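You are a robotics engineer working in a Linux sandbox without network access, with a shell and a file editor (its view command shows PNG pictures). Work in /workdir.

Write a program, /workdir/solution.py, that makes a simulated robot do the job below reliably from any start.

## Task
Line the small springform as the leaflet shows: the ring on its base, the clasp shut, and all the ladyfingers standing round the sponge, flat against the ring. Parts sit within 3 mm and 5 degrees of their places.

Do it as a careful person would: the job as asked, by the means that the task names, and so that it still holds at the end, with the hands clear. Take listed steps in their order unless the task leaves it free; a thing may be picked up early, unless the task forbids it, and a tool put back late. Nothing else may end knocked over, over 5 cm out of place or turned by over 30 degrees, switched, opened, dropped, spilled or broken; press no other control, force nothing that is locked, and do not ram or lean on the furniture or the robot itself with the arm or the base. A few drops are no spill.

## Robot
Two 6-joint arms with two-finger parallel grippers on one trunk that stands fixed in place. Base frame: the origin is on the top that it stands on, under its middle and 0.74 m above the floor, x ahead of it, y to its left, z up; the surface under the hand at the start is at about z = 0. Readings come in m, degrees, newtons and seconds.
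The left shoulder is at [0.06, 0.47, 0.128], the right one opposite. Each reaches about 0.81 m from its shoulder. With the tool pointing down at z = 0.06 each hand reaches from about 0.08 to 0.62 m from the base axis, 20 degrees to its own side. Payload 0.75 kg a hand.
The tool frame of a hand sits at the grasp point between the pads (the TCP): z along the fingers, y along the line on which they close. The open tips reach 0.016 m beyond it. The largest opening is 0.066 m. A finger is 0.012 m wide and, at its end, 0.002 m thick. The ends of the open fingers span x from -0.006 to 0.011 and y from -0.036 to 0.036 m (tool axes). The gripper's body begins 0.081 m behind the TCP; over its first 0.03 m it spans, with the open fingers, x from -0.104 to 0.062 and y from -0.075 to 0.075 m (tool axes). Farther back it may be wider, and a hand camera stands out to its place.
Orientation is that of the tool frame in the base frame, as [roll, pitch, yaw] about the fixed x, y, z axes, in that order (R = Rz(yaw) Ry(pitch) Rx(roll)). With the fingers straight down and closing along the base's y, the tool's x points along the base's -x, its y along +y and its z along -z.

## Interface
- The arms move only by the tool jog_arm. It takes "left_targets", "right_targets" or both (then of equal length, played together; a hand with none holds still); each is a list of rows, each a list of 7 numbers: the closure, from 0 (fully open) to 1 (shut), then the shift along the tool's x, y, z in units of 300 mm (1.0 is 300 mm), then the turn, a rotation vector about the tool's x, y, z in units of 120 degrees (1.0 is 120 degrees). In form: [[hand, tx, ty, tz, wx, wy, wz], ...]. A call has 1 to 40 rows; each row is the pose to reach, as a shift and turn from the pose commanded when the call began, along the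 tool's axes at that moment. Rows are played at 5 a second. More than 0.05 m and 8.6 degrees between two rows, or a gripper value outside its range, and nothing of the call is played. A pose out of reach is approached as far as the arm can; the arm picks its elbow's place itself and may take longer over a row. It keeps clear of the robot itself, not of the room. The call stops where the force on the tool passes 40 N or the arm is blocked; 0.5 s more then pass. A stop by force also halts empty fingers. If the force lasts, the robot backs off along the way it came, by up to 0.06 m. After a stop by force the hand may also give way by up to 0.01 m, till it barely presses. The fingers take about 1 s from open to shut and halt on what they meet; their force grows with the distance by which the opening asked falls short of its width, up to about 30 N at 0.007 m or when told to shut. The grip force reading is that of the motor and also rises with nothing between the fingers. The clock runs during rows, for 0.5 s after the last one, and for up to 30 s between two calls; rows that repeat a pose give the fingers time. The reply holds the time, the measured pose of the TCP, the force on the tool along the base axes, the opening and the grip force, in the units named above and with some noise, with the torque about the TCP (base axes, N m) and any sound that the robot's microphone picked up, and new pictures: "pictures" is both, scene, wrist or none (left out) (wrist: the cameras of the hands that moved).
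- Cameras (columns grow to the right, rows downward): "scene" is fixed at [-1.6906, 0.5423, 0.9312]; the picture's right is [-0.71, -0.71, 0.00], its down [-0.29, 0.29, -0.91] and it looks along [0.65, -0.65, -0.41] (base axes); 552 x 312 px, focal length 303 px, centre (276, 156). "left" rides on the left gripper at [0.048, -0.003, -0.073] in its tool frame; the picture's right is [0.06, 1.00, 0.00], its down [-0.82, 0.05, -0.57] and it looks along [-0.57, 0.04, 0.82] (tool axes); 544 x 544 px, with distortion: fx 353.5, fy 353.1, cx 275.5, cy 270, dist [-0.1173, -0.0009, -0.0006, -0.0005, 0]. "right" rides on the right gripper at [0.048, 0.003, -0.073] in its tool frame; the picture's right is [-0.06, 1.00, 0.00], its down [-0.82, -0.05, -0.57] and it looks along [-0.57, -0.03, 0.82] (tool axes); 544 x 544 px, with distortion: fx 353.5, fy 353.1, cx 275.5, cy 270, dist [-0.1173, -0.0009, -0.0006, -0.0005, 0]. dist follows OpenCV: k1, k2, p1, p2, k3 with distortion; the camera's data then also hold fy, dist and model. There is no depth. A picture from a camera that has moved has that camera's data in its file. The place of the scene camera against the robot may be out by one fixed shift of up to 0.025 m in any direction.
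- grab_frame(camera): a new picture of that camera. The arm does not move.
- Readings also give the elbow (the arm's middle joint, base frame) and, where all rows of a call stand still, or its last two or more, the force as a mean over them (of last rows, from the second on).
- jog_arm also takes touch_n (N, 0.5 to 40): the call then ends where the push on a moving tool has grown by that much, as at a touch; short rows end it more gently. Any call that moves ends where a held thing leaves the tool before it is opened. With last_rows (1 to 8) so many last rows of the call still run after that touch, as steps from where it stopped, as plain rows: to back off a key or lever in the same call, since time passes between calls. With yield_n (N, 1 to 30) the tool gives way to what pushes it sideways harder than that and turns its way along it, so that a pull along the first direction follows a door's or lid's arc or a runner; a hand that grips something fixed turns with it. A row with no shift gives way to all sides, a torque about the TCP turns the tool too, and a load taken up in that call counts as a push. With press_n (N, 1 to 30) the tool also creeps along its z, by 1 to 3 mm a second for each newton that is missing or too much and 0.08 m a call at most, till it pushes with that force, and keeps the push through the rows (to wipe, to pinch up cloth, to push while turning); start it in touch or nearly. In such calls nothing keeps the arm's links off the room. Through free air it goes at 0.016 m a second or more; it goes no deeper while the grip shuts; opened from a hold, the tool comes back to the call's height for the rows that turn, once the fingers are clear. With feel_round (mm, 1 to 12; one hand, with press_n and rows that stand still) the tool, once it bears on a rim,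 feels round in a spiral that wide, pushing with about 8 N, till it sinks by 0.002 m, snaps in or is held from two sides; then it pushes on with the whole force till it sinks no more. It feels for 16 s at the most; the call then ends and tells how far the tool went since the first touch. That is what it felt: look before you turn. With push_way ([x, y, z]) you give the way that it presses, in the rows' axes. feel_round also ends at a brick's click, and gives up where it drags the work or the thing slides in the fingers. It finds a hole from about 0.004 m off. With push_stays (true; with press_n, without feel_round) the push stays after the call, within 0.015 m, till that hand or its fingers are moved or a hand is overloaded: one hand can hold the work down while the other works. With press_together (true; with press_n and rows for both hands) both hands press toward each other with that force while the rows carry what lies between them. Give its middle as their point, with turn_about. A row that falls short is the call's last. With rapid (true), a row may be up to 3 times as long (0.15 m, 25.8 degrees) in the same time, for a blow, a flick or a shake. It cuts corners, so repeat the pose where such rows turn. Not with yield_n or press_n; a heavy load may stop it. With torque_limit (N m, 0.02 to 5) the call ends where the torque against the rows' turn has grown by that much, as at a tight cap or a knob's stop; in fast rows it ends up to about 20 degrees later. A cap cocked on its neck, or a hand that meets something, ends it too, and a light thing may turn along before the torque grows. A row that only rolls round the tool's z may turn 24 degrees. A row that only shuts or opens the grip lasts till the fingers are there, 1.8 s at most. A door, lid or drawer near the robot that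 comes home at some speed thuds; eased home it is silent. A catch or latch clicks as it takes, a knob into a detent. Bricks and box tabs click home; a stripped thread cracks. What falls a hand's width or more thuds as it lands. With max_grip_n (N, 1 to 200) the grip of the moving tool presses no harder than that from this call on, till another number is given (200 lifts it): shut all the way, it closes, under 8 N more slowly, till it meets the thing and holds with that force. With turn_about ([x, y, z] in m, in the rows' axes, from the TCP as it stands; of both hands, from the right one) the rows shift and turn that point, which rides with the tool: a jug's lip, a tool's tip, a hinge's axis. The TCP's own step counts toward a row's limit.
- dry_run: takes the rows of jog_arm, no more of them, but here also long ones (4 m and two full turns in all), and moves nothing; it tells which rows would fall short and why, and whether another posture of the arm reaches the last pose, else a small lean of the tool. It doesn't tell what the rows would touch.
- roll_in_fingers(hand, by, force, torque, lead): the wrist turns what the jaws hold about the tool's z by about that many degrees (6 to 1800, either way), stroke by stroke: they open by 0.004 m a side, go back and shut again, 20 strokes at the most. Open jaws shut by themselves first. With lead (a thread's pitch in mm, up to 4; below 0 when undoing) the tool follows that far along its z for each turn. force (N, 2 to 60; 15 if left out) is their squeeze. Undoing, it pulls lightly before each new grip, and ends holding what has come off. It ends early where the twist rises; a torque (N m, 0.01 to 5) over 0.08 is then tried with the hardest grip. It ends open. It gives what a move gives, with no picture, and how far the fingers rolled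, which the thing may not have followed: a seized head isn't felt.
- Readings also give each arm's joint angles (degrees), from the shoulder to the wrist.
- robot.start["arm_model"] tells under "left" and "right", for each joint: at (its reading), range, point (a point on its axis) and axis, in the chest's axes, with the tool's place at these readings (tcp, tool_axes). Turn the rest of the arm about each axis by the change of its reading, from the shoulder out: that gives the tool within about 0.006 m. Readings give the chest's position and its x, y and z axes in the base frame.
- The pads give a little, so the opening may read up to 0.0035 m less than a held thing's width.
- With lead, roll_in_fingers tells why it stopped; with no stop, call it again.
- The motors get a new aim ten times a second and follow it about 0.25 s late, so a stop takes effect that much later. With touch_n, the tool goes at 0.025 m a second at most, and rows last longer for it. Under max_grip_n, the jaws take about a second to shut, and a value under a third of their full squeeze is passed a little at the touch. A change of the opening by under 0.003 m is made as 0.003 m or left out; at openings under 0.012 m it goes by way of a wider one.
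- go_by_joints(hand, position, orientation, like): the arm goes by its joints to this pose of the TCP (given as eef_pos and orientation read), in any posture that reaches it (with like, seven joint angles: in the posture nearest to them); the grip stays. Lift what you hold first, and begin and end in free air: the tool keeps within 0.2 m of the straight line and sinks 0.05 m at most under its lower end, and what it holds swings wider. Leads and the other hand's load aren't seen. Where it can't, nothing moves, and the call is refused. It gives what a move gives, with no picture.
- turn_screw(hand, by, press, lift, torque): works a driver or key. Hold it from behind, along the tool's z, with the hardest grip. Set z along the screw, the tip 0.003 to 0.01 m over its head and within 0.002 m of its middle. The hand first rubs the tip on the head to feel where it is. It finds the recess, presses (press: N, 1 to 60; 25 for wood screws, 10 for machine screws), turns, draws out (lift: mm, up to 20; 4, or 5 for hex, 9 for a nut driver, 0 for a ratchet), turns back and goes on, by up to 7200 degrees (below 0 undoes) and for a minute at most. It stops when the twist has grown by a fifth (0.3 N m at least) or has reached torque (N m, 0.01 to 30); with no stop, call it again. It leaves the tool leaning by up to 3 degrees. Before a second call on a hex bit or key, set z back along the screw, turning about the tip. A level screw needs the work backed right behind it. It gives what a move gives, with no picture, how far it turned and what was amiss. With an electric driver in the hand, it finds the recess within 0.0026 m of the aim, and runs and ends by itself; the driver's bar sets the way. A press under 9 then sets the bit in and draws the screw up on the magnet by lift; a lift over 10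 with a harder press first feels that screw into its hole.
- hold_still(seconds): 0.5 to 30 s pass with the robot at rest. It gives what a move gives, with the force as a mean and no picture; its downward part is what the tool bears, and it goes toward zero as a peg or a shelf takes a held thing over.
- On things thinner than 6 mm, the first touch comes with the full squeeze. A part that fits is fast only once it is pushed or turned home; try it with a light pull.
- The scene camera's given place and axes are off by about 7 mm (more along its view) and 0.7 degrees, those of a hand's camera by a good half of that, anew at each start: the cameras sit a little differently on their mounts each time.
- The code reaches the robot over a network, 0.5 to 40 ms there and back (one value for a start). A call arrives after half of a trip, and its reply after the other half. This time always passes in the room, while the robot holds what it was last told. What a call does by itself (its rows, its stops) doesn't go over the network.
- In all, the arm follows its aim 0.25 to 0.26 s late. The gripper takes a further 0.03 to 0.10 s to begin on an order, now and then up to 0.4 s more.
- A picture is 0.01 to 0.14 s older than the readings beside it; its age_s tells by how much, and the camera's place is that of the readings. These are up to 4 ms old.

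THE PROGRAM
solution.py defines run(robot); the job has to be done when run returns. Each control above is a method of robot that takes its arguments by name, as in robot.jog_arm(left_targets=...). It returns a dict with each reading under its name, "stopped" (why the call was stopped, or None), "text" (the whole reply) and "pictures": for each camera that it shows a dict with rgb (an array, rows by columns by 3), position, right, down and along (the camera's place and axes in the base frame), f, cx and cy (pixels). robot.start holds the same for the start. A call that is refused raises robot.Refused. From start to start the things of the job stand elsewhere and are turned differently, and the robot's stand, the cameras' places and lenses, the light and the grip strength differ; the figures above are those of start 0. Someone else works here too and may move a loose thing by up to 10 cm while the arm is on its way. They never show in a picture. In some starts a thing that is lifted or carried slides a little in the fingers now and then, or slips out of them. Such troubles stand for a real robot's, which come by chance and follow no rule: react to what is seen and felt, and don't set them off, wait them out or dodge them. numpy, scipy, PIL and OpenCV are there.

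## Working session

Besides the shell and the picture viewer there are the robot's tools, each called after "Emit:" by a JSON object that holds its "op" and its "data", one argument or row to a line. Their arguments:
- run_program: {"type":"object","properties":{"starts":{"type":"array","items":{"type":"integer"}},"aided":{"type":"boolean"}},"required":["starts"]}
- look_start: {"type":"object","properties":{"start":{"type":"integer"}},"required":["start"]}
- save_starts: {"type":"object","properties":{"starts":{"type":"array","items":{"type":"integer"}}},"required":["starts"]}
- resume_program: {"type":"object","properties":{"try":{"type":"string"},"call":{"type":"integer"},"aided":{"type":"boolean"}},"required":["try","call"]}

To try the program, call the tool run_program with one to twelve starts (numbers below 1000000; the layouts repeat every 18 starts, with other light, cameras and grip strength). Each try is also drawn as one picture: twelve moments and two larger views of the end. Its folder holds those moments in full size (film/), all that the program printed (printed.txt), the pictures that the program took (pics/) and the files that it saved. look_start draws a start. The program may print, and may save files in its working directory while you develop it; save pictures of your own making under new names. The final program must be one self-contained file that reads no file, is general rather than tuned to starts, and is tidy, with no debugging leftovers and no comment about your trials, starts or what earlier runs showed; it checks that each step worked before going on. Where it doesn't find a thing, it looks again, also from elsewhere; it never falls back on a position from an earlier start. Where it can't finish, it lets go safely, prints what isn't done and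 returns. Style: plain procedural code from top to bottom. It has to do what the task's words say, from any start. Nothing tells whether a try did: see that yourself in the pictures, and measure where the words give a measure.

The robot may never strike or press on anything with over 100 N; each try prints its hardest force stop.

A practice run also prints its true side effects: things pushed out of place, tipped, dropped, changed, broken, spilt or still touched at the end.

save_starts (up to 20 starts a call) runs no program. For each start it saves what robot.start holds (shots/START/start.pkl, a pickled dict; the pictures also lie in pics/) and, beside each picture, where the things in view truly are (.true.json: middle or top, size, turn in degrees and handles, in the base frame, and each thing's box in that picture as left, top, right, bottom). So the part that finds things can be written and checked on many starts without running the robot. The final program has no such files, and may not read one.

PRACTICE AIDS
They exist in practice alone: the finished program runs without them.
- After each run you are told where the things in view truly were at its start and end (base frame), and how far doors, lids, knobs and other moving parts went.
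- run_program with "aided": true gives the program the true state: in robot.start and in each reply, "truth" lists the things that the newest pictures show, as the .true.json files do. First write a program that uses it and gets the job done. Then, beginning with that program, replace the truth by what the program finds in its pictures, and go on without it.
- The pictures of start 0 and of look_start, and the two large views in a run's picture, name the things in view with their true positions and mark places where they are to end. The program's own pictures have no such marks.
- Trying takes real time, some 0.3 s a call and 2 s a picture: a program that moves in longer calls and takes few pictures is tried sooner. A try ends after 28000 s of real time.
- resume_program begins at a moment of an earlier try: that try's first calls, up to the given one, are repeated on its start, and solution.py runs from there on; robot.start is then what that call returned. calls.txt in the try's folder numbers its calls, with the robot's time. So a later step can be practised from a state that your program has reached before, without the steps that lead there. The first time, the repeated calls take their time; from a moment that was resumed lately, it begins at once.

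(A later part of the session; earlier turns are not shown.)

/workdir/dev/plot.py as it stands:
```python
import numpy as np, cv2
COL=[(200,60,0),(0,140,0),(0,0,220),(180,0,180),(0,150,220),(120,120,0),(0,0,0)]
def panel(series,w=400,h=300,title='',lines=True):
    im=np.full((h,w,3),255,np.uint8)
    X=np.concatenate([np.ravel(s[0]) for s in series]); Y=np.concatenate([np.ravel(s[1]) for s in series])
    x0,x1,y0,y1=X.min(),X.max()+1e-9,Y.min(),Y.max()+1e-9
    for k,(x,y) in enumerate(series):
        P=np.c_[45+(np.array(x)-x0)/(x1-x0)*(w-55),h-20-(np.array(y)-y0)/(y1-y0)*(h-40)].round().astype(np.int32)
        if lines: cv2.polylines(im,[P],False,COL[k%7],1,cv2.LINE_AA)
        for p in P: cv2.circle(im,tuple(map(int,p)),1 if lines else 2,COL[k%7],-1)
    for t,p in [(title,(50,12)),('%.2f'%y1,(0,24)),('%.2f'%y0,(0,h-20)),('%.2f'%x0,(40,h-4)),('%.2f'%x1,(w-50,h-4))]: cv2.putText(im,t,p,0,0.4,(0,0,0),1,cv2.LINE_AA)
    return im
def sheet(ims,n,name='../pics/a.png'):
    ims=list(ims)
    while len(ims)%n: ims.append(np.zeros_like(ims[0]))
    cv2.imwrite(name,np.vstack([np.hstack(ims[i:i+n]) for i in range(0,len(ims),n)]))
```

```bash
cd /workdir/dev; cat p3_find.py p4_pan.py
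```

```text
# ---------------------------------------------------------------- looking round

def begin(robot):
    """Take the first readings, and learn from the fingers how the cameras sit."""
    belief[:], spread[:] = 0, 0
    parent.clear()
    take_readings(robot.start)
    for hand in HANDS:
        picture = robot.start["pictures"][hand]
        spread[INDEX[hand], INDEX[hand]] = ARM_SIGMA ** 2
        mount[hand] = inverse(forward(hand, joints[hand])) @ picture_pose(picture)
        last_look[hand], opening[hand], sag[hand] = joints[hand], FULL_OPENING, JOINT_SAG
        aim[hand] = forward(hand, joints[hand] - JOINT_SAG)
        attach(hand + " fingers", hand, np.eye(4), 0.1, 0.1)
        fit(view_of(picture, hand), hand + " fingers")


def need(condition, complaint):
    if not condition:
        raise Trouble(complaint)


def spot(name):
    return place_of(name)[:3, 3]


def held_by(hand):
    return next((name for name in ["ring"] + BISCUITS if parent.get(name) == hand), None)


def still_holds(hand):
    return width[hand] > (0.8 if held_by(hand) == "ring" else 6.5)


def take_hold(name, hand, frame, mm, degrees):
    """Note that the fingers have shut on a thing, which sits about so in them."""
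    taken_at[hand] = tool_pose(hand)
    attach(name, hand, frame, 0.1, 0.1)
    loosen(name, mm, degrees, inverse(frame))
    need(still_holds(hand), "the %s is not between the fingers" % name)


def lose(name):
    """Note that a thing now lies somewhere under the place where it last was."""
    attach(name, None, flat(*spot(name)[:2], 0, heading(place_of(name))), 30, 10)


def gentle_squeeze():
    """The force for a ladyfinger, which goes by the grippers' strength as felt on the ring."""
    return max(full_squeezes) / 4


def within_reach(hand, goal):
    """The goal, drawn toward the shoulder if it is too far off."""
    back = flat(*(5 * unit(shoulder(hand)[:2] - goal[:2, 3])))
    for _ in range(20):
        if np.linalg.norm(wrist_of(hand, reading_for(hand, goal))) < MAX_STRETCH - 2:
            break
        goal = back @ goal
    return goal


def safe_height(hand):
    return CARRYING_HEIGHT if held_by(hand) in BISCUITS else CRUISING_HEIGHT


def rise(robot, hand, height):
    here = tool_pose(hand)
    if here[2, 3] < height - 8:
        move(robot, hand, within_reach(hand, raised(here, height - here[2, 3])), 15)


def travel(robot, hand, goal, height=None):
    """Go to a pose by way of a height that clears everything on the table; the other hand makes room."""
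    other = HANDS[hand == "left"]
    if np.linalg.norm((spot(other) - goal[:3, 3])[:2]) < 280 and abs(spot(other)[1]) < 400:
        park(robot, other)
    height = height or safe_height(hand)
    rise(robot, hand, height)
    if goal[2, 3] < height - 8:
        move(robot, hand, within_reach(hand, raised(goal, height - goal[2, 3])))
    move(robot, hand, goal)


def park(robot, hand):
    travel(robot, hand, pointing_down(290, -440 * SIDE[hand], 230, 0))


def viewpoint(hand, point, distance, yaw, pitches):
    """A tool pose from which the camera sees the point, at the first pitch that the arm allows."""
    for pitch in np.array(pitches) * DEG:
        frame = pointing_down(0, 0, 0, yaw, pitch)
        frame[:3, 3] = point - apply(frame @ mount[hand], distance * unit(np.array([0, -0.25, 1])))
        frame[2, 3] = max(frame[2, 3], safe_height(hand))
        if in_reach(hand, frame, 4) and np.linalg.norm((frame @ mount[hand])[:2, 3]) > 110:
            return frame
    return None


def look_from(robot, hand, frame):
    rise(robot, hand, safe_height(hand))
    if not held_by(hand):
        opening[hand] = FULL_OPENING
    travel(robot, hand, frame)
    return look(robot, hand)


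def viewpoints(hand, point, distance, turns=(0, 35, -35, 70, -70, 100, -100), pitches=FROM_ABOVE):
    """Viewpoints from several sides, first from the arm's own."""
    outward = bearing(point - shoulder(hand))
    frames = [viewpoint(hand, point, distance, outward + turn * DEG, pitches) for turn in turns]
    return [frame for frame in frames if frame is not None]


def find(robot, hand, name):
    """Look for a thing where it last was, then over one part of the table after another."""
    last = [spot(name)[:2]] if name in parent else []
    for x, y in last + SEARCH_PLACES[name]:
        for frame in sorted(viewpoints(hand, np.array([x, y, 0.0]), 330), key=lambda frame: frame[0, 0])[:1]:
            view = look_from(robot, hand, frame)
            if find_in(view, name, (x, y), 180):
                return view
    raise Trouble("the %s was not found" % name)


def see_pan(view, moved=0.1):
    """Match the ring, and the base if it sits on that, allowing that they have moved by so many mm."""
    parts = carriers("ring")[::-1]
    loosen(parts[0], (moved, moved, 0), 0)
    return any([fit(view, name, share=0.5, least=20) for name in parts])


def find_clasp(robot, hand, angles, looks=1):
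    """Find the ring or the pan anew, and how its clasp is turned, from where the fingers do not hide it."""
    lowest, seen = carriers("ring")[-1], 0
    for attempt in range(4 + looks):
        frames = viewpoints(hand, apply(place_of("ring"), (0, -25 * ("lever" in parent), 30)), 220 if seen else 260)
        need(frames, "the %s is out of the %s camera's sight" % (lowest, hand))
        toward = unit(apply(place_of("ring"), (-20, -70, 0)) - spot("ring"))
        order = np.argsort([0.06 * k - abs(frame[:3, 0] @ toward + 0.2) for k, frame in enumerate(frames)])
        view = look_from(robot, hand, frames[order[attempt % len(frames)]])
        if not (see_pan(view, 0.1 if seen else 4) or find_in(view, lowest, spot(lowest), 130)):
            view = find(robot, hand, lowest)
        seen += bool(fit(view, "lever", share=0.75, least=24) if seen else find_lever(view, angles))
        if seen == looks:
            break
    need(seen, "the clasp was not found")


def see_held(robot, name, slide=0.2):
    """Look how a thing sits in the fingers. If it is not seen there, it may have slid or swung in them."""
    hand = parent[name]
    view, memory = look(robot, hand), remember()
    need(still_holds(hand), "the %s has slipped out" % name)
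    for mm, share in ((slide, 0.7), (3, 0.75), (8, 0.8), (slide, 0.5)):
        loosen(name, (mm / 2, slide / 2, mm), (slide, 2 * mm, slide), relative(hand, name))
        if fit(view, name, share):
            break
        recall(memory)
    return view


# ---------------------------------------------------------------- the ring and its clasp

def pinch(x, y, z, yaw, pitch=0.0):
    """The tool pose that has the middle of the pads at this point."""
    return pointing_down(x, y, z, yaw, pitch) @ pose((-PAD_MIDDLE, 0, 0))


def wall_grip(azimuth, side, pitch=0.0, radius=RING_INSIDE + 0.7):
    """A pose astride the ring's wall, in the ring's frame."""
    return flat(0, 0, 0, azimuth) @ pinch(radius, 0, WALL_GRIP_HEIGHT, side * np.pi / 2, pitch)


def ring_seat():
    """Where the ring is to sit, with its clasp where the left hand can work it."""
    return flat(*spot("base")[:2], FLANGE_TOP, bearing(shoulder("left") - spot("base")) + 125 * DEG)


def choose_wall_grip(hand, ring_poses, azimuths):
    for pitch in (0, 15, 30):
        for azimuth in azimuths:
            for side in (-1, 1):
                hold = wall_grip(azimuth * DEG, side, pitch * DEG)
                if all(in_reach(hand, raised(ring @ hold, 45), 6) for ring in ring_poses):
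                    return hold
    raise Trouble("the ring cannot be taken within the %s arm's reach" % hand)


def come_astride(robot, hold, gap):
    """Bring the left hand's open fingers down on both sides of the ring's wall."""
    opening["left"] = gap
    travel(robot, "left", place_of("ring") @ raised(hold, 45))
    for height in (28, 0):
        need(see_pan(look(robot, "left"), 1), "the ring has been moved")
        move(robot, "left", place_of("ring") @ raised(hold, height), 8)
    need(relative("left", "ring")[2, 3] < hold[2, 3] + 4, "the fingers did not get down beside the wall")


def see_ring_on_base(robot):
    """Measure from two sides how the ring lies on or against the base."""
    attach("ring", "base", relative("ring", "base"), 7, (8, 8, 2))
    frames = viewpoints("left", spot("ring"), 250, (35, -35), ASLANT)
    for frame in frames:
        view = look_from(robot, "left", frame)
        loosen("base", (1, 1, 0), 0)
        fit(view, "base", share=0.5)
        if not fit(view, "ring"):
            del parent["base"], parent["ring"]
            parent.pop("lever", None)
            raise Trouble("the ring is not seen on the base")


def take_ring(robot):
    if parent.get("ring") != "base":
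        find(robot, "left", "ring")
        if np.linalg.norm(spot("ring") - spot("base")) < BEAD_RADIUS + FLANGE_RADIUS:
            see_ring_on_base(robot)
    find_clasp(robot, "left", ANY_ANGLE)
    hold = choose_wall_grip("left", [place_of("ring"), ring_seat()], (-150, -170, -40, 160, -15, 130, 15, 100, 50))
    come_astride(robot, hold, 30)
    need(see_pan(look(robot, "left")), "the ring has been moved")
    grip(robot, "left", 0)
    need(width["left"] < 6, "the fingers did not shut on the ring's wall")
    take_hold("ring", "left", inverse(hold), (0.4, 0.3, 1), (1, 0.7, 0.7))
    loosen("ring", 0, (0, 0, 2))
    full_squeezes.append(squeeze["left"])


def lower_ring(robot):
    """Carry the ring over the base and lower it, looking at both after each step."""
    rise(robot, "left", WALL_GRIP_HEIGHT + 50)
    see_held(robot, "ring")
    for height in (45, 30, 20, 11, 4, -2):
        held = relative("ring", "left")
        move(robot, "left", raised(ring_seat(), height) @ inverse(held), 15 if height > 40 else 5, held[:3, 3])
        if height > 10 and not fit(see_held(robot, "ring"), "base"):
            find(robot, "left", "base")
            raise Trouble("the base has been moved")
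    grip(robot, "left", 18)
    attach("ring", "base", relative("ring", "base"), 2, 2)


def ring_is_seated():
    ring = relative("ring", "base")
    return np.linalg.norm(ring[:3, 3] - (0, 0, FLANGE_TOP)) < 2.5 and lean(ring) < 1.7 * DEG


def set_ring_on_base(robot):
    if "base" not in parent:
        find(robot, "left", "base")
    if parent.get("ring") != "left":
        take_ring(robot)
    lower_ring(robot)
    see_ring_on_base(robot)
    need(ring_is_seated(), "the ring does not sit on the base")
    sounds.clear()
    ring = relative("ring", "base")
    attach("ring", "base", flat(*ring[:2, 3], FLANGE_TOP, heading(ring)), (0.5, 0.5, 0.1), (0.05, 0.05, 2))


def lever_push(angle, spin):
    """Tool pose and opening with one finger behind the lever and the other just inside the wall."""
    touch = apply(lever_pose(angle), (37, 2.7, 0))
    radius = np.hypot(*touch[:2])
    gap = radius - RING_INSIDE + 5
    return wall_grip(bearing(touch) + 6.5 / radius - spin, 1, 0, radius - gap / 2), gap


def lever_pinch():
    """A pose astride the lever's end and the wall, a little askew for more leverage."""
    end = apply(lever_pose(5 * DEG), (48.7, 5.3, 0))
    return flat(*end[:2], 0, bearing(end) + 10 * DEG) @ pinch(-13, 0, WALL_GRIP_HEIGHT, np.pi / 2)


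def swing_lever(robot):
    """Push the lever round till it snaps over. The ring turns along a little, and the hand follows it."""
    start = clasp_angle()
    come_astride(robot, *lever_push(start, -6 * DEG))
    loosen("ring", (1, 1, 0), 0)
    for angle in np.linspace(start, 12 * DEG, 8)[1:]:
        hold, opening["left"] = lever_push(angle, 0.22 * (start - angle))
        move(robot, "left", place_of("ring") @ hold, 4)
    grip(robot, "left", opening["left"] + 6)


def shut_clasp(robot):
    """Swing the lever to the wall, then pinch its end against the wall till it clicks."""
    find_clasp(robot, "left", ANY_ANGLE)
    for _ in range(3):
        if clasp_angle() > 14 * DEG:
            swing_lever(robot)
            find_clasp(robot, "left", ANY_ANGLE)
    need(clasp_angle() <= 14 * DEG, "the lever did not swing over")
    come_astride(robot, lever_pinch(), 42)
    loosen("ring", (1, 1, 0), 0)
    grip(robot, "left", 0, rows=6)
    grip(robot, "left", 36)
    find_clasp(robot, "left", ANY_ANGLE)
    clicked = any("click" in sound for sound in sounds)
    need(clasp_angle() < (5 if clicked else 1.5) * DEG, "the clasp did not click shut")


# ---------------------------------------------------------------- sliding the pan to the right hand

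def room_at(points):
    """How far a pan standing at these points is from the rack and from the robot's post."""
    beside = np.abs((points - spot("rack")[:2]) @ place_of("rack")[:2, :2]) - RACK_HALF
    return np.minimum(np.linalg.norm(beside.clip(0), axis=-1), np.linalg.norm(points, axis=-1) - POST_RADIUS) - FLANGE_RADIUS


def plan_slide():
    """A way with one bend to a free spot that both hands reach."""
    start = spot("base")[:2]
    grid = np.mgrid[130:341:10, -160:161:10].reshape(2, -1).T.astype(float)
    left, right = (np.linalg.norm(grid - shoulder(hand)[:2], axis=1) for hand in HANDS)
    merit = 4 * room_at(grid).clip(None, 30) - (right - 420).clip(0) - 2 * (left - 570).clip(0)
    goal = grid[np.argmax(merit - 0.05 * np.linalg.norm(grid - start, axis=1))]
    parts = np.linspace(0.1, 1, 10)[:, None, None]
    room = room_at(np.vstack([start + parts * (grid - start), goal + parts * (grid - goal)])).min(0)
    length = np.linalg.norm(grid - start, axis=1) + np.linalg.norm(grid - goal, axis=1)
    return grid[np.argmax(10 * room.clip(None, 30) - length)], goal


def slide_pan(robot):
    """Take the pan by its wall with the left hand and slide it over the table."""
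    find_clasp(robot, "left", SHUT)
    park(robot, "right")
    stops = [flat(x, y, FLANGE_TOP - 1, heading(place_of("ring"))) for x, y in plan_slide()]
    nearest = (bearing(shoulder("left") - stops[-1][:3, 3]) - heading(stops[-1])) / DEG
    azimuths = sorted(range(-55, 225, 10), key=lambda azimuth: abs(wrap((azimuth - nearest) * DEG)))
    come_astride(robot, choose_wall_grip("left", [place_of("ring")] + stops, azimuths), 18)
    grip(robot, "left", 0)
    hold, base = relative("left", "ring"), relative("base", "left")
    try:
        for stop in stops:
            way = (stop @ hold)[:2, 3] - spot("left")[:2]
            for part in np.linspace(1, 0, int(np.linalg.norm(way) / 40) + 2)[1:]:
                move(robot, "left", flat(*(-part * way)) @ stop @ hold, 8)
    finally:
        base = tool_pose("left") @ base
        attach("base", None, flat(*base[:2, 3], 0, heading(base)), (3, 3, 0.2), (0.05, 0.05, 3))
        loosen("ring", (1, 1, 0), 0)
    grip(robot, "left", 18)
    rise(robot, "left", 110)
    need(see_pan(look(robot, "left")), "the pan did not slide along")


def pan_is_handy():
    return np.linalg.norm((spot("base") - shoulder("right"))[:2]) < PAN_REACH


def ready_pan(robot):
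    """Bring the pan where the right hand reaches all round it, and measure how it is turned."""
    if "rack" not in parent:
        find(robot, "right", "rack")
    if not pan_is_handy():
        slide_pan(robot)
    park(robot, "left")
    find_clasp(robot, "right", SHUT, looks=3)
    need(pan_is_handy(), "the pan is out of the right hand's reach")
```

```bash
cd /workdir/dev; cat p5_line.py
```

```text
# ---------------------------------------------------------------- where the ladyfingers are and belong

def standing_in(holder):
    return [name for name in BISCUITS if parent.get(name) == holder]


def slot_pose(name, inward=0.0, aside=0.0):
    """A ladyfinger's place in the ring's frame: x along the wall, y toward the sponge."""
    middle = apply(relative("base", "ring"), (0, 0, FLOOR_TOP + BISCUIT_HALF[2]))
    azimuth = SLOTS[BISCUITS.index(name)] + aside / SLOT_RADIUS
    return flat(*middle, azimuth) @ flat(SLOT_RADIUS - inward, 0, 0, np.pi / 2)


def miss(name, depth=BISCUIT_HALF[2]):
    """How far a ladyfinger lies beside its place, this far below its middle, and how it is turned."""
    frame = inverse(slot_pose(name)) @ relative(name, "ring")
    return apply(frame, (0, 0, -depth))[:2], wrap(2 * heading(frame)) / 2


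def in_place(name, mm, degrees):
    """A held ladyfinger is judged by its foot, a standing one by its middle."""
    shift, turn = miss(name) if parent[name] == "right" else miss(name, 0)
    return np.linalg.norm(shift) < mm and np.hypot(turn, lean(relative(name, "ring"))) < degrees * DEG


def slot_guesses(name):
    """A ladyfinger at its place in the pan: upright, leaning a little, or lying against the sponge."""
    shift, turn = miss(name)
    upright = slot_pose(name) @ flat(*shift.clip(-3, 3), 0, np.clip(turn, -0.1, 0.1))
    leaning = slot_pose(name, 0, shift[0].clip(-3, 3))
    return [("ring", upright, (1.5, 1, 0.3), (1, 0.3, 3)),
            ("ring", leaning @ pose((0, 4, 0), (-8 * DEG, 0, 0)), (2, 2, 1), (3, 3, 6)),
            ("ring", leaning @ pose((0, 10, -1.5), (-20 * DEG, 0, 0)), (4, 1.5, 1), (2, 6, 8))]


def sockets_near(name, distance):
    return [socket for socket in SOCKETS if np.linalg.norm(relative(name, "rack")[:2, 3] - socket) < distance]


def free_sockets(name, distance=np.inf):
    """The sockets near a ladyfinger in which no other one stands."""
    taken = [socket for other in standing_in("rack") if other != name for socket in sockets_near(other, 18)]
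    return [socket for socket in sockets_near(name, distance) if socket not in taken]


def socket_guesses(sockets):
    """A ladyfinger in one of these sockets: upright or leaning either way."""
    return [("rack", socket_pose(socket, slant * DEG), *(((1, 1, 0.5), 3) if slant else ((0.8, 0.8, 0.2), (0.5, 0.5, 2))))
            for socket in sockets for slant in (0, 16, -16, 8, -8)]


def leaning_in_rack():
    return [name for name in standing_in("rack") if lean(relative(name, "rack")) > 6 * DEG]


# ---------------------------------------------------------------- from the rack into the pan

def handy(frame, hold):
    """Of the two tool poses that hold a ladyfinger standing there, the one that turns the wrist less."""
    holds = [frame @ flat(0, 0, 0, yaw) @ hold for yaw in (0, np.pi)]
    return min(holds, key=lambda tool: tool[0, 0] + 0.2 * tool[1, 0] - 3 * in_reach("right", tool, 6))


def face_grip(frame):
    return handy(frame, pinch(0, 0, BISCUIT_GRIP_HEIGHT, 0))


def grip_gently(robot, name, size=2 * BISCUIT_HALF[1]):
    """Shut to a hair over the ladyfinger's size, then onto it: met at speed, it would break."""
    gap = size + 1
    for _ in range(6):
        grip(robot, "right", gap, rows=1)
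        if abs(size + 1 - width["right"]) < 0.8:
            grip(robot, "right", 0, gentle_squeeze())
            take_hold(name, "right", relative(name, "right"), (0.8, 1, 0.8), (1.5, 2.5, 2))
            return
        gap += 0.5 * np.clip(size + 1 - width["right"], -1, 1)
        grip(robot, "right", size + 7, rows=1)
    raise Trouble("the fingers did not close as asked")


def release_biscuit(robot, name, holder):
    attach(name, holder, relative(name, holder), 1, 2)
    grip(robot, "right", width["right"] + 10.5, gentle_squeeze())
    rise(robot, "right", CRUISING_HEIGHT)


def expect_rack(robot, view, moved):
    loosen("rack", (moved, moved, 0), (0, 0, moved / 3))
    if not fit(view, "rack"):
        find(robot, "right", "rack")
        raise Trouble("the rack has been moved")


def expect_pan(view, moved):
    """Match the pan; if it is not there, it has to be found and measured anew."""
    if not see_pan(view, moved):
        del parent["lever"]
        raise Trouble("the pan has been moved")


def take_biscuit(robot, name):
    opening["right"] = 26
    travel(robot, "right", raised(face_grip(place_of(name)), 45))
    view = look(robot, "right")
    expect_rack(robot, view, 1.5)
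    nearby = [other for other in standing_in("rack") if np.linalg.norm(spot(other) - spot(name)) < 45]
    seen = [other for other in nearby if best_of([view], other, socket_guesses(sockets_near(other, 18)), share=0.7)]
    if name not in seen:
        lose(name)
    need(name in seen and not leaning_in_rack(), name + " or its neighbour does not stand upright in the rack")
    move(robot, "right", raised(face_grip(place_of(name)), 22), 8)
    view = look(robot, "right")
    expect_rack(robot, view, 0)
    need(fit(view, name), name + " is not where it was")
    opening["right"] = 20
    move(robot, "right", face_grip(place_of(name)), 8)
    grip_gently(robot, name)
    rise(robot, "right", CARRYING_HEIGHT)
    see_held(robot, name, 1.3)


def carry_to(robot, name, frame, stride):
    held = relative(name, "right")
    move(robot, "right", handy(place_of("ring") @ frame, inverse(held)), stride, apply(held, (0, 0, -30)))


def lower_biscuit(robot, name):
    """Come down over the sponge, then outward into the row, so that no neighbour is pushed inward."""
    number = BISCUITS.index(name)
    room = sum(2 * side for side in (1, -1) if BISCUITS[(number - side) % len(BISCUITS)] in standing_in("ring"))
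    rise(robot, "right", CARRYING_HEIGHT)
    loosen("ring", (0.5, 0.5, 0), 0)
    for height, inward, aside in ((92, 7, 1), (42, 6, 1), (25, 0.7, 0.5)):
        carry_to(robot, name, raised(slot_pose(name, inward, aside * room), height), 20 if height > 60 else 6)
        view = see_held(robot, name)
        if height > 30:
            expect_pan(view, 1 if height > 60 else 0.1)
        else:
            see_pan(view)


def stand_biscuit(robot, name):
    """Line the foot up just over the pan's floor and set it down; if it slides aside, do so again more lightly."""
    depth = 1.2
    for _ in range(4):
        for height in (7, 4):
            carry_to(robot, name, raised(slot_pose(name), height), 6)
            see_pan(see_held(robot, name))
            if in_place(name, 1.2, 2.5):
                break
        carry_to(robot, name, raised(slot_pose(name), -depth), 4)
        if in_place(name, 1.4, 3):
            break
        depth = np.clip((slot_pose(name) - relative(name, "ring"))[2, 3], -2, depth)
    release_biscuit(robot, name, "ring")
    view = look(robot, "right")
    see_pan(view)
    fit(view, "lever", share=0.8, least=28)
    if not best_of([view], name, slot_guesses(name), share=0.7):
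        lose(name)
        raise Trouble(name + " is not seen in the pan")


def regrip_biscuit(robot, name):
    """Take a ladyfinger in the pan again; on the way the inner finger sweeps it upright."""
    upright = slot_pose(name, 0, miss(name)[0][0].clip(-3, 3))
    opening["right"] = 48
    travel(robot, "right", raised(face_grip(place_of("ring") @ upright @ flat(0, 15)), 45))
    expect_pan(look(robot, "right"), 0.5)
    for gap in (48, 40, 32, 24, 17):
        opening["right"] = gap
        move(robot, "right", face_grip(place_of("ring") @ upright @ flat(0, gap / 2 - 8.5)), 6)
    attach(name, "ring", upright, 1, 1)
    grip_gently(robot, name)


# ---------------------------------------------------------------- a ladyfinger that has fallen

def lying_guesses(view, name):
    """Whatever looks from above like a ladyfinger lying flat or aslant, on the table or on something."""
    guesses = []
    for height, slope in ((5, 0), (35, 0), (20, 20), (50, 28), (35, 55)):
        rest = pose((0, 0, height), ((90 - slope) * DEG, 0, 0))
        points, tangents, _ = biscuit_outline(name, apply(inverse(rest), OVERHEAD))[0]
        edges = [(apply(rest, points), unit(tangents @ rest[:3, :3].T * (1, 1, 0)), DARKER)]
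        doubt = ((6, 1, 6), (1, 4, 1)) if height == 5 else (6, (10, 4, 5))
        for frame in search(view, edges, np.arange(0, 180, 5) * DEG, spot(name), 140):
            guesses += [(None, frame @ flat(0, 0, 0, yaw) @ rest, *doubt) for yaw in ((0, np.pi) if slope else (0,))]
    return guesses


def find_fallen(robot, name):
    """Look from three sides at the place over which a ladyfinger was lost."""
    below, views, guesses = spot(name) * (1, 1, 0), [], []
    frames = viewpoints("right", below, 290)[:1] + viewpoints("right", below, 270, (60, -70, 20, -25), OFF_CENTRE)[:2]
    for frame in frames:
        views.append(look_from(robot, "right", frame))
        see_pan(views[-1], 1)
        fit(views[-1], "rack")
        guesses = guesses or lying_guesses(views[-1], name)
    guesses = socket_guesses(free_sockets(name, 50)) + slot_guesses(name) + guesses
    need(views and best_of(views, name, guesses, share=0.55, least=20) > 0.5, name + " was not found")


def hand_points(gap):
    """Points on the open fingers and just outside the gripper's body, in the tool's frame."""
    body = np.mgrid[-110:67:8, -80:81:8, -115:-74:20].reshape(3, -1).T
    back, across, outward, side = np.mgrid[0:90:4, 0:1:5j, 0:1:3j, -1:2:2].reshape(4, -1)
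    fingers = np.c_[across * (10 + 0.55 * back) - 1 - 0.36 * back,
                    side * (gap / 2 + outward * (2 + 0.4 * back)), FINGERTIP - back]
    return np.vstack([body, fingers])


def hand_fits(tool, name):
    """Whether the right hand gets to this pose at a ladyfinger and touches nothing else."""
    points = apply(tool, hand_points(EDGE_GAP))
    on_rack = apply(inverse(place_of("rack")), points)[:, :2]
    ground = np.maximum(RACK_FLOOR * np.all(np.abs(on_rack) < RACK_HALF, axis=1),
                        SOCKET_TOP * np.all(np.abs(on_rack) < RACK_HALF - 8, axis=1))
    toward_leaflet = points[:, 0] - spot("rack")[0] > RACK_HALF[0] + points[:, 2] / 2
    if np.any((points[:, 2] < ground - 1) | toward_leaflet | (np.linalg.norm(points[:, :2], axis=1) < POST_RADIUS)):
        return False
    for other in set(parent) - {name}:
        for half_x, half_y, bottom, top, hollow in solids(other):
            local = apply(inverse(place_of(other)), points)
            radius = np.linalg.norm(local[:, :2] / (half_x, half_y), axis=1)
            if np.any((radius < 1) & (radius >= hollow) & (local[:, 2] > bottom) & (local[:, 2] < top - 1)):
                return False
    return (all(in_reach("right", raised(tool, height), 6) for height in (0, 90))
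            and backward("right", tool)[4] > 15 * DEG)


def tilt(tool):
    return np.pi - lean(tool)


def choose_socket(name, hold):
    """A pose in a free socket, upright if may be, that the hand reaches with this hold; else None."""
    goals = [(slant, socket_pose(socket, slant * DEG) @ flat(0, 0, 0, yaw))
             for socket in free_sockets(name) for slant in (0, 14, -14) for yaw in (0, np.pi)]
    goals.sort(key=lambda goal: 2 * abs(goal[0]) * DEG + tilt(goal[1] @ hold))
    return next((goal for _, goal in goals
                 if tilt(goal @ hold) < 50 * DEG and hand_fits(place_of("rack") @ goal @ hold, name)), None)


def choose_edge_grip(name):
    """Which way up to count a ladyfinger, and a hold across its width by which it can be stood in a socket."""
    flips = [pose(turn=np.pi * axis) for axis in np.eye(4, 3)]
    holds = [pose((0, -1, along), (-slant * DEG, 0, 0)) @ pinch(0, 0, FINGERTIP, side * np.pi / 2)
             for along in (22, 10) for slant in (0, 15, 30, 38, 46, 54, 62) for side in (1, -1)]
    ways = [(flip, hold, place_of(name) @ flip @ hold) for flip in flips for hold in holds]
    for flip, hold, tool in sorted(ways, key=lambda way: np.hypot(tilt(way[1]), tilt(way[2]))):
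        if tilt(tool) < 40 * DEG and hand_fits(tool, name) and choose_socket(name, hold) is not None:
            return flip, hold
    raise Trouble(name + " lies where the fingers cannot get at it")


def take_by_edges(robot, name):
    flip, hold = choose_edge_grip(name)
    attach(name, parent[name], relative(name, parent[name]) @ flip, 1, 2)
    opening["right"] = EDGE_GAP
    travel(robot, "right", raised(place_of(name) @ hold, 55), CARRYING_HEIGHT)
    for height in (25, 0):
        view = look(robot, "right")
        see_pan(view)
        fit(view, "rack")
        need(fit(view, name, share=0.55), name + " is not where it was")
        move(robot, "right", raised(place_of(name) @ hold, height), 6)
    grip_gently(robot, name, 2 * BISCUIT_HALF[0])
    move(robot, "right", tool_pose("right") @ flat(0, 0, -20), 6)


def put_in_socket(robot, name):
    rise(robot, "right", CARRYING_HEIGHT)
    see_held(robot, name, 1.3)
    goal = choose_socket(name, relative("right", name))
    need(goal is not None, "no socket can be reached with " + name)
    for height in (90, 45, 26, 1):
        held = relative(name, "right")
        tool = place_of("rack") @ goal @ flat(0, 0, height) @ inverse(held)
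        move(robot, "right", tool, 20 if height > 60 else 5, apply(held, (0, 0, -35)))
        if height > 20:
            expect_rack(robot, see_held(robot, name), 0.5)
    release_biscuit(robot, name, "rack")


# ---------------------------------------------------------------- the whole job

def place_biscuit(robot, name):
    """Stand a ladyfinger at its place, from wherever it is."""
    if held_by("right") and width["right"] > BISCUIT_HALF[0]:
        put_in_socket(robot, held_by("right"))
    if "lever" not in parent or not pan_is_handy():
        ready_pan(robot)
    if parent[name] is None:
        find_fallen(robot, name)
    for other in [name] if parent[name] is None else leaning_in_rack():
        take_by_edges(robot, other)
        put_in_socket(robot, other)
    if parent[name] == "rack":
        take_biscuit(robot, name)
    if parent[name] == "ring":
        regrip_biscuit(robot, name)
    else:
        lower_biscuit(robot, name)
    stand_biscuit(robot, name)
    need(in_place(name, 2.1, 4), name + " is not at its place")


def survey_lining(robot):
    """Look into the pan from three sides, and name the ladyfingers in it that are not at their places."""
    lining = standing_in("ring")
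    unseen = set(lining)
    for name in lining:
        loosen(name, (1, 0.7, 0), (1, 0.2, 2), pose((0, 0, -BISCUIT_HALF[2])))
    for frame in viewpoints("right", spot("base") + (0, 0, 50), 230, (80, -20, -120), OFF_CENTRE):
        view = look_from(robot, "right", frame)
        expect_pan(view, 1)
        fit(view, "lever", share=0.8, least=24)
        for name in lining:
            if fit(view, name, share=0.8) or best_of([view], name, slot_guesses(name), share=0.7):
                unseen.discard(name)
    return [name for name in lining if name in unseen or not in_place(name, 2.4, 4.5)]


def tidy_lining(robot):
    if "lever" not in parent:
        ready_pan(robot)
    astray = survey_lining(robot)
    for name in astray:
        place_biscuit(robot, name)
    need(not astray, "ladyfingers had shifted and were set again")


def back_off(robot):
    """After a mishap, note what has slipped out, free the fingers of what they should not hold, and lift them."""
    for hand in HANDS:
        spread[INDEX[hand], INDEX[hand]] += (0.1 * ARM_SIGMA) ** 2
        if held_by(hand):
            play(robot, hand, [aim[hand]] * 3)
            if not still_holds(hand):
                lose(held_by(hand))
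        if not held_by(hand) and opening[hand] < 18:
            grip(robot, hand, width[hand] + 12)
        rise(robot, hand, safe_height(hand))


def persist(robot, step, *details):
    for _ in range(6):
        try:
            back_off(robot)
            step(robot, *details)
            return True
        except (Trouble, robot.Refused) as trouble:
            print("Trying again:", trouble)
    return False


def run(robot):
    begin(robot)
    steps = [(set_ring_on_base,), (shut_clasp,), (ready_pan,)] + [(place_biscuit, name) for name in BISCUITS]
    for step in steps + [(tidy_lining,)]:
        if not persist(robot, *step) and (len(step) == 1 or held_by("right")):
            break
```

```bash
cd /workdir/dev; cat mk.py; echo ------; cat dbg.py; echo ------; cat har.py; echo ------; cat drop.py; echo -----; cat x12.py; echo -----; cat e7.py; echo ----; cat ed.py
```

```text
"""mk.py [exp.py|-|final] [run call]"""
import sys,glob,pickle,gzip,base64,zlib
src=''.join(open(f).read() for f in sorted(glob.glob('/workdir/dev/p[0-9]_*.py')))
a=sys.argv[1:]
if a[:1]==['final']: src=src.rstrip()+'\n'
else:
    src+=open('/workdir/dev/dbg.py').read()+open('/workdir/dev/har.py').read()
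    if a and a[0]!='-': src+=open(a[0]).read()
    if len(a)>1:
        L=pickle.load(gzip.open(glob.glob('/workdir/runs/'+(a[1].replace('.','_start') if '.' in a[1] else a[1]+'*'))[0]+'/log.pkz')); c=[c for c in L['calls'] if c['no']==int(a[2])+1][0]
        src+='\nSNAPNO=%s\nSNAP=%r\n'%(a[2],base64.b64encode(zlib.compress(pickle.dumps(c['snap']))))
compile(src,'s','exec'); open('/workdir/solution.py','w').write(src)
------

# ================= development hooks (not part of the final program)
import pickle as _pk, sys as _sys, time as _time, os as _os, traceback as _tb
np.set_printoptions(precision=2,suppress=True,linewidth=220)
DBG=dict(views=[],fits=[],calls=0,t=0,out=None,truth=None)
def say(*a):
    if DBG['out'] is None: DBG['out']=open('say.txt','a')
    print('[c%d v%d t%.0f]'%(DBG['calls'],len(DBG['views'])-1,DBG['t']),*a,file=DBG['out']); DBG['out'].flush()
def six(F):
    t=twist(F); return '(%.1f %.1f %.1f | %.1f %.1f %.1f)'%(*t[:3],*(t[3:]/DEG))
def desc(F): return '(%.1f %.1f %.1f yaw %.1f lean %.1f)'%(*F[:3,3],heading(F)/DEG,lean(F)/DEG)
def snapshot(): return dict(mem=remember(),tabs={k:dict(globals()[k]) for k in ('joints','width','squeeze','opening','aim','sag','mount','last_look','taken_at')},full=list(full_squeezes))
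def restore(s):
    recall(s['mem']); full_squeezes[:]=s.get('full') or [4*s['tabs']['squeeze'].get('gentle',6)]
    for k,v in s['tabs'].items(): globals()[k].clear(); globals()[k].update(v)
_view_of=view_of
def view_of(picture,hand):
    v=_view_of(picture,hand)
    DBG['views'].append(dict(picture=picture,hand=hand,fits=[],call=DBG['calls'],truth=DBG['truth'],tool=tool_pose(hand),snap=snapshot()))
    return v
_fit=fit
def fit(view,name,*a,**k):
    loc={}
    def prof(frame,ev,arg):
        if ev=='return' and frame.f_code is _fit.__code__: loc.update(frame.f_locals)
        return prof
    def tr(frame,ev,arg):
        if frame.f_code is _fit.__code__: frame.f_trace_lines=False; return prof
    p0=visible_edges(view,name)[0]; F0=in_camera(view,name)
    rec=DBG['views'][-1]
    if not rec['fits']: rec['snap']=snapshot()
    _sys.settrace(tr)
    try: ok=_fit(view,name,*a,**k)
    finally: _sys.settrace(None)
    f=dict(name=name,ok=ok,p0=p0,args=(a,k))
    if 'miss' in loc and len(loc['pixels'])==len(loc['miss']):
        good=loc['found']&(np.abs(loc['miss'])<1.3); f.update(p=loc['pixels'],good=good,place=place_of(name),rel=relative(name,parent[name]),parent=parent[name])
        say('  fit',name,'OK' if ok else 'FAIL','n%d q%.2f chi%.0f'%(len(good),good.mean(),loc['pull']@loc['doubt']@loc['pull']),'d%.1f'%np.linalg.norm((inverse(F0)@in_camera(view,name))[:3,3]),(six if parent[name] in HANDS else desc)(relative(name,parent[name])),parent[name] or '')
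    else: say('  fit',name,'unseen',len(p0))
    rec['fits'].append(f); rec['tool']=tool_pose(view['hand'])
    return ok
def overlay(rec,k=1.0,marks=True):
    im=cv2.resize(rec['picture']['rgb'][:,:,::-1],None,fx=k,fy=k,interpolation=cv2.INTER_AREA if k<1 else cv2.INTER_CUBIC)
    for f in rec['fits'] if marks else []:
        if 'p' in f:
            for p,g in zip(f['p'],f['good']): cv2.circle(im,tuple(int(x) for x in ((p+.5)*k-.5)*16),14,((0,255,0) if f['ok'] else (0,255,255)) if g else (0,0,255),-1,cv2.LINE_AA,4)
        if not f['ok']:
            for p in f['p0']: cv2.circle(im,tuple(int(x) for x in ((p+.5)*k-.5)*16),10,(255,0,255),-1,cv2.LINE_AA,4)
    return im
------

class Spy:
    def __init__(s,r): s.r=r; s.start=r.start; s.Refused=r.Refused; s.calls=[]; DBG['truth']=r.start.get('truth')
    def __getattr__(s,n):
        def f(**k):
            s.calls.append(dict(n=n,k=k,snap=snapshot(),no=DBG['calls']+1))
            r=getattr(s.r,n)(**k); DBG['calls']+=1; DBG['t']=r.get('time',DBG['t'])
            if r.get('truth'): DBG['truth']=r['truth']
            s.calls[-1]['r']={a:b for a,b in r.items() if a!='pictures'}
            if n!='grab_frame':
                DBG['last']=r
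                x=[l for l in r['text'].split('\n') if not l.startswith(('time','left_','right_','chest')) and 'joints allow' not in l]
                if x or r['stopped']: say('!!',r['stopped'],x)
            return r
        return f
_move=move
def move(robot,hand,goal,*a,**k):
    try: _move(robot,hand,goal,*a,**k)
    finally:
        T=tool_pose(hand); tip=k.get('tip',(0,0,FINGERTIP)); r=DBG.get('last',robot.start)
        say('move',hand,goal[:3,3].round(1),'yaw %.0f'%(wrap(heading(goal)+np.pi)/DEG),'err',(apply(T,tip)-apply(goal,tip)).round(1),(twist(T@inverse(goal))[3:]/DEG).round(1),'F',r[hand+'_ft_force'],'w %.1f'%width[hand])
_grip=grip
def grip(robot,hand,*a,**k):
    _grip(robot,hand,*a,**k); r=DBG['last']; say('grip',hand,a,k,'w %.1f'%width[hand],'f',r[hand+'_finger_force'],'F',r[hand+'_ft_force'])
def tell(*names):
    say('   TRUTH',*['%s %s y%.0f %s;'%(t['name'].split()[-1],[round(x*1000) for x in t['centre']],t.get('yaw',0),t.get('tilt',t.get('now'))) for t in DBG['truth'] or [] if t['name'].split()[-1] in names])
def check(name):
    O=inverse(flat(*spot('base')[:2],0,heading(place_of('ring')))); F=O@place_of(name); T=DBG['truth'] or []; msg=''
    for t in T: DBG[t['name']]=t
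    az=bearing(F[:3,3]); ax=flat(0,0,0,-az)[:3,:3]@F[:3,2]
    if T and 'small pan base' in DBG:
        yaw=DBG['small pan ring']['yaw']*DEG
        R=inverse(flat(*np.array(DBG['small pan base']['centre'][:2])*1000,0,yaw)); B=[(apply(R,np.array(t['centre'])*1000),t) for t in T if t['name']=='ladyfinger']
        if B: p,t=min(B,key=lambda b:np.linalg.norm(b[0]-F[:3,3])); msg='TRUE r %.1f az %.1f z %.0f tilt %s yaw %.1f dtool %.1f %.1f'%(np.hypot(*p[:2]),bearing(p)/DEG,p[2],t['tilt'],wrap(2*(t['yaw']*DEG-yaw-bearing(p)-np.pi/2))/2/DEG,*((p-F[:3,3])@(O@tool_pose('right'))[:3,:2]))
    say('   CHECK',name,'r %.1f az %.1f z %.1f out %.1f tang %.1f yaw %.1f'%(np.hypot(*F[:2,3]),az/DEG,F[2,3],ax[0]/DEG,ax[1]/DEG,wrap(2*(heading(F)-az-np.pi/2))/2/DEG),msg)
_in_place=in_place
def in_place(name,*a):
    if a[0]!=1.4: check(name)
    return _in_place(name,*a)
_print=print
def print(*a,**k):
    if 'file' not in k: say('PRINT',*a)
    _print(*a,**k)
_run=globals().get('run')
def run(robot):
    spy=Spy(robot)
    try:
        if 'SNAP' in globals():
            import base64,zlib; restore(_pk.loads(zlib.decompress(base64.b64decode(SNAP)))); take_readings(robot.start) if robot.start.get('left_eef_pos') else 0; DBG['calls']=SNAPNO
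        globals().get('experiment',_run)(spy)
    except Exception: say(_tb.format_exc()); _print(_tb.format_exc()[-80:])
    spy.calls.append(dict(n='end',snap=snapshot(),no=DBG['calls']+1))
    for rec in DBG['views']:
        rec['picture']=dict(rec['picture'],rgb=cv2.imencode('.png',rec['picture']['rgb'])[1])
    import gzip
    with gzip.open('log.pkz','wb',1) as f: _pk.dump(dict(views=DBG['views'],calls=spy.calls),f)
------

class Dropper:
    """dev only: opens the fingers in the course of the next move, and tells it as a slip"""
    def __init__(s,r): s.r=r; s.start=r.start; s.Refused=r.Refused; s.part=None
    def __getattr__(s,n): return getattr(s.r,n)
    def jog_arm(s,**k):
        if s.part is None: return s.r.jog_arm(**k)
        key=[a for a in k if a.endswith('targets')][0]; R=k[key]; n=max(len(R)-1,1); i=int(round(s.part*(n-1))); s.part=None
        R=[list(r) for r in (R+R[-1:]*2)[:i+2]]
        for r in R[max(i-1,0):]: r[0]=1-(width[key[:-8]]+7)/66
        r=s.r.jog_arm(**dict(k,**{key:R})); say('DROPPED at row',i,'of',n)
        r=s.r.jog_arm(**{key:[[R[-1][0],0,0,-0.1,0,0,0],[R[-1][0],0,0,-0.1,0,0,0]]})
        r=s.r.jog_arm(**{key:[[1,0,0,0,0,0,0]]})
        return dict(r,stopped='the held thing left the tool')
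-----

class Dropper:
    """dev only: opens the fingers in the course of the next move, and tells it as a slip"""
    def __init__(s,r): s.r=r; s.start=r.start; s.Refused=r.Refused; s.part=None
    def __getattr__(s,n): return getattr(s.r,n)
    def jog_arm(s,**k):
        if s.part is None: return s.r.jog_arm(**k)
        key=[a for a in k if a.endswith('targets')][0]; R=k[key]; n=max(len(R)-1,1); i=int(round(s.part*(n-1))); s.part=None
        R=[list(r) for r in (R+R[-1:]*2)[:i+2]]
        for r in R[max(i-1,0):]: r[0]=1-(width[key[:-8]]+7)/66
        r=s.r.jog_arm(**dict(k,**{key:R})); say('DROPPED at row',i,'of',n)
        r=s.r.jog_arm(**{key:[[R[-1][0],0,0,-0.1,0,0,0],[R[-1][0],0,0,-0.1,0,0,0]]})
        r=s.r.jog_arm(**{key:[[1,0,0,0,0,0,0]]})
        return dict(r,stopped='the held thing left the tool')
def mishap(robot): pass
def experiment(robot):
    robot=Dropper(robot); begin(robot); mode=int(abs(robot.start['right_eef_pos'][0])*1e4)%3; rng=np.random.default_rng(1)
    for st in (set_ring_on_base,shut_clasp,ready_pan): persist(robot,st)
    for k,name in enumerate(BISCUITS):
        stage=(k+mode)%3
        try:
            back_off(robot)
            _g=grip_gently
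            if stage==0:
                def g(*a): _g(*a); robot.part=rng.uniform(.3,1)
                globals()['grip_gently']=g
            try: take_biscuit(robot,name)
            finally: globals()['grip_gently']=_g
            if stage==2: carry_to(robot, name, raised(slot_pose(name, 7, 2), 92), 20)
            robot.part=rng.uniform(0,1); carry_to(robot, name, raised(slot_pose(name, 7, 2), 92 if stage==1 else 42), 20 if stage==1 else 6)
        except Trouble as t:
            if parent[name]!='right': say('SKIP',name,t); continue
            p=spot(name); old=[t['centre'] for t in DBG['truth'] if t['name']=='ladyfinger']; attach(name,None,flat(0,0,-200),1,1)
            for f in viewpoints('right',p*(1,1,0),300,(0,),FROM_ABOVE)+viewpoints('right',p*(1,1,0),300,(50,-50),OFF_CENTRE):
                v=look_from(robot,'right',f); see_pan(v,1); fit(v,'rack')
            T=min([t for t in DBG['truth'] if t['name']=='ladyfinger'],key=lambda t:np.linalg.norm(np.array(t['centre'][:2])*1000-p[:2])+300*(min(np.linalg.norm(np.array(t['centre'])-o) for o in old)<0.004))
            say('FELL',name,'stage',stage,'from',p.round(),'by',(np.array(T['centre'][:2])*1000-p[:2]).round(),'z',T['centre'][2],'tilt',T['tilt'],'pan %.0f'%np.linalg.norm(np.array(T['centre'][:2])*1000-spot('base')[:2]),'rack',apply(inverse(place_of('rack')),np.array(T['centre'])*1000)[:2].round())
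-----
exec(open('/workdir/dev/off.py').read())
import re
quiet(); R=[]
for run in runs(*sys.argv[1:]):
    L=load(run); V=L['views']; known=[]
    for l in open(rundir(run)+'/say.txt'):
        m=re.search(r' v(\d+) .*FELL (ladyfinger \d+) stage (\d) from \[(.*?)\]',l)
        if not m: continue
        i=int(m[1]); name=m[2]; p=np.array(m[4].split(),float); t0=time.time()
        restore(after(L,V[i-2])); attach(name,None,flat(*p),1,1)
        for n,F in known: attach(n,None,F,1,1)
        views=[view_of(V[i-2]['picture'],'right')]; G=lying_guesses(views[0],name)
        for r in V[i-1:i+1]: views.append(view_of(r['picture'],'right')); see_pan(views[-1],1); fit(views[-1],'rack')
        q=best_of(views,name,socket_guesses([SOCKETS[BISCUITS.index(name)]])+slot_guesses(name)+G,share=0.55,least=20)
        F=place_of(name); T=[t for t in V[i-2]['truth'] if t['name']=='ladyfinger']; D={t['name']:t for r in V[i-2:i+1] for t in r['truth']}
        off=np.mean([np.array(D[a]['centre'])*(1000,1000,0)-spot(b) for a,b in (('small pan base','base'),('biscuit rack','rack')) if a in D],0)
        t=min(T,key=lambda t:np.linalg.norm(np.array(t['centre'])*1000-off-F[:3,3]))
        print(run,i,name[11:],'st',m[3],'q %.2f'%q,parent[name],'z %.0f lean %.0f'%(F[2,3],lean(F)/DEG),'true',t['centre'][2],t['tilt'],'err',(np.array(t['centre'])*1000-off-F[:3,3]).round(),'roll %.0f'%(np.arcsin(F[2,0])/DEG),'dist %.0f'%np.linalg.norm((F[:3,3]-p)[:2]),'%.0fs'%(time.time()-t0))
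        if q>0.5:
            known.append((name,F)); t0=time.time()
            for n,_ in known[:-1]: attach(n,'ring',slot_pose(n),1,1)
            if parent[name]=='ring' or lean(F)<.1: continue
            try: fl,h=choose_edge_grip(name); g=choose_socket(name,h); print('      plan: slant %.0f pick tilt %.0f cam %+.0f socket'%(tilt(h)/DEG,tilt(F@fl@h)/DEG,np.sign((F@fl@h)[2,0])),g[:2,3].round(),'lean %.0f'%(lean(g)/DEG),'%.1fs'%(time.time()-t0))
            except Trouble: print('      NO PLAN',F[:2,3].round(),'pan %.0f'%np.linalg.norm((F[:3,3]-spot('base'))[:2]),'rack',relative(name,'rack')[:2,3].round(),'%.1fs'%(time.time()-t0))
----
def edit(f,*pairs):
    s=open(f).read()
    for a,b in zip(pairs[::2],pairs[1::2]):
        if isinstance(a,tuple):
            i=s.index(a[0]); j=s.index(a[1],i+1) if a[1] else len(s); s=s[:i]+b+s[j:]
        else:
            assert s.count(a)==1,(f,s.count(a),a); s=s.replace(a,b)
    open(f,'w').write(s)
```

```bash
cd /workdir/dev; cat ev.py; echo ------; cat off.py; echo -----; cat sm.py; echo ----; cat cl.py; ls /workdir /workdir/runs | head -120
```

```text
"""ev.py runprefix: troubles and the true errors at the last check"""
import sys,glob,re,numpy as np
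for d in sorted(glob.glob('/workdir/runs/%s*'%sys.argv[1].replace('.','_start')),key=lambda d:int(d.split('start')[-1])):
    S=open(d+'/say.txt').read().split('\n'); out=[]; last={}
    for l in S:
        if 'PRINT' in l: out.append(re.sub(r' t\d+\] PRINT( Trying again:)?',']',l).replace('ladyfinger ','L'))
        if 'Traceback' in l: out.append('CRASH')
        if 'heard' in l and 'click' not in l: out.append(l[:70])
        m=re.search(r'CHECK ladyfinger (\d+) r (\S+) az (\S+) .* yaw (\S+) TRUE r (\S+) az (\S+) z (\S+) tilt (\S+)(?: yaw (\S+))?',l)
        if m: last[int(m[1])]=[float(x or 0) for x in m.groups()[1:]]
    msg=''
    if last:
        k=np.array(sorted(last)); A=np.array([last[i] for i in k]); w=lambda a:(a+180)%360-180
        daz=w(A[:,4]-15-30*k); e=np.hypot(A[:,3]-55.2,daz*0.963)
        msg='n%d r %.1f..%.1f daz %.1f..%.1f (est bias %.1f) maxerr %.1f tilt %d yaw %.1f'%(len(k),A[:,3].min(),A[:,3].max(),daz.min(),daz.max(),np.mean(w(A[:,4]-A[:,1])),e.max(),A[:,6].max(),np.abs(A[:,7]+daz).max())
    print(d.split('/')[-1],msg,*out,sep=' | ')
------
import sys,pickle,glob,time,os
src=''.join(open(f).read() for f in sorted(glob.glob('/workdir/dev/p[0-9]_*.py')))+open('/workdir/dev/dbg.py').read()
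open('/tmp/all.py','w').write(src)
exec(compile(src,'/tmp/all.py','exec'))
DBG['out']=sys.stdout
from plot import sheet,panel
def show(recs,n=4,k=0.75,H=544,marks=True,labels=None):
    ims=[]
    for i,r in enumerate(recs):
        im=overlay(r,k,marks)[:int(H*k)].copy(); cv2.putText(im,str(labels[i] if labels else i),(3,im.shape[0]-6),0,0.5,(0,255,255),1); ims.append(im)
    sheet(ims,n,'/workdir/pics/a.png')
def load(run):
    import gzip
    L=pickle.load(gzip.open(rundir(run)+'/log.pkz'))
    for v in L['views']: v['picture']['rgb']=cv2.imdecode(v['picture']['rgb'],1)
    return L
def rundir(run): return '/workdir/runs/'+run.replace('.','_start') if '.' in run else glob.glob(f'/workdir/runs/{run}*')[0]
def runs(*pre): return [os.path.basename(d).replace('_start','.') for p in pre for d in (sorted(glob.glob(f'/workdir/runs/{p}*')) if '.' not in p else [rundir(p)]) if os.path.exists(d+'/log.pkz')]
def mkview(r):
    view=dict(r['picture'],hand=r['hand'],image=r['picture']['rgb'].astype(np.float32)); view['clear']=clear_part(view)
    warmth = cv2.blur(view["image"] @ np.float32(WARMER), (5, 1)); view["grain"] = 0.74 * np.median(np.abs(warmth[2:] - warmth[:-2])) + 0.05
    DBG['views'].append(dict(r,fits=[])); return view
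def after(L,r): return [c for c in L['calls'] if c['no']==r['call']+1][0]['snap']
def quiet(): DBG['out']=open('/dev/null','w')
-----
"""sm.py ncols scale height run:i,j,a-b ... [nomarks] [gamma]"""
exec(open('/workdir/dev/off.py').read())
R=[];lab=[]
for a in sys.argv[4:]:
    if ':' not in a: continue
    run,ids=a.split(':'); V=load(run.replace('.','_start')+'/../'+run.replace('.','_start') if 0 else run)['views']
    for x in ids.split(','):
        x=list(map(int,x.split('-')))
        for i in range(x[0],min(x[-1]+1,len(V))):
            if 'gamma' in sys.argv: V[i]['picture']['rgb']=(255*(V[i]['picture']['rgb']/255)**0.6).astype(np.uint8)
            R.append(V[i]); lab.append(f'{run}:{i}')
show(R,int(sys.argv[1]),float(sys.argv[2]),int(sys.argv[3]),'nomarks' not in sys.argv,lab)
----
"""cl.py run a b: calls"""
import sys,pickle,gzip,numpy as np
L=pickle.load(gzip.open('/workdir/runs/%s/log.pkz'%sys.argv[1].replace('.','_start')))
for c in L['calls']:
    if int(sys.argv[2])<=c['no']<=int(sys.argv[3]) and 'r' in c and 'time' in c['r']:
        r=c['r']; h='left' if 'left_targets' in c['k'] else 'right'; T=c['k'].get(h+'_targets')
        print(c['no'],c['n'],h,'rows',T and len(T),'gap %.1f'%(66*(1-T[0][0])) if T else '',c['k'].get('max_grip_n',''),'t',r['time'],(np.array(r[h+'_eef_pos'])*1e3).round(1),'F',r[h+'_ft_force'],'w %.1f'%(r[h+'_width']*1e3),r[h+'_finger_force'],[l[:60] for l in r['text'].split('\n') if not l.startswith(('time','left_','right_','chest'))])
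/workdir:
dev
pics
runs
shots
solution.py
start0
tab.py

/workdir/runs:
002_start1
003_start0
004_start0
004_start4
005_start0
006_start0
007_start4
008_start4
009_start4
010_start4
011_start4
012_start0
012_start1
012_start10
012_start2
012_start3
012_start5
013_start2
014_start2
015_start2
016_start2
017_start2
018_start2
019_start2
020_start2
020_start4
020_start6
020_start7
020_start8
020_start9
021_start2
022_start0
022_start1
022_start3
022_start4
022_start5
022_start6
022_start7
022_start8
023_start7
024_start1
024_start10
024_start11
024_start12
024_start13
024_start14
024_start15
024_start7
024_start8
024_start9
025_start13
025_start14
025_start15
025_start2
025_start8
025_start9
026_start13
026_start14
026_start8
026_start9
027_start11
027_start13
027_start14
027_start16
027_start17
027_start8
028_start11
028_start14
028_start15
028_start16
028_start17
028_start18
028_start19
028_start8
029_start20
029_start21
029_start22
029_start23
029_start24
029_start25
029_start26
029_start27
029_start28
029_start29
029_start30
029_start31
030_start25
031_start25
031_start32
031_start33
```

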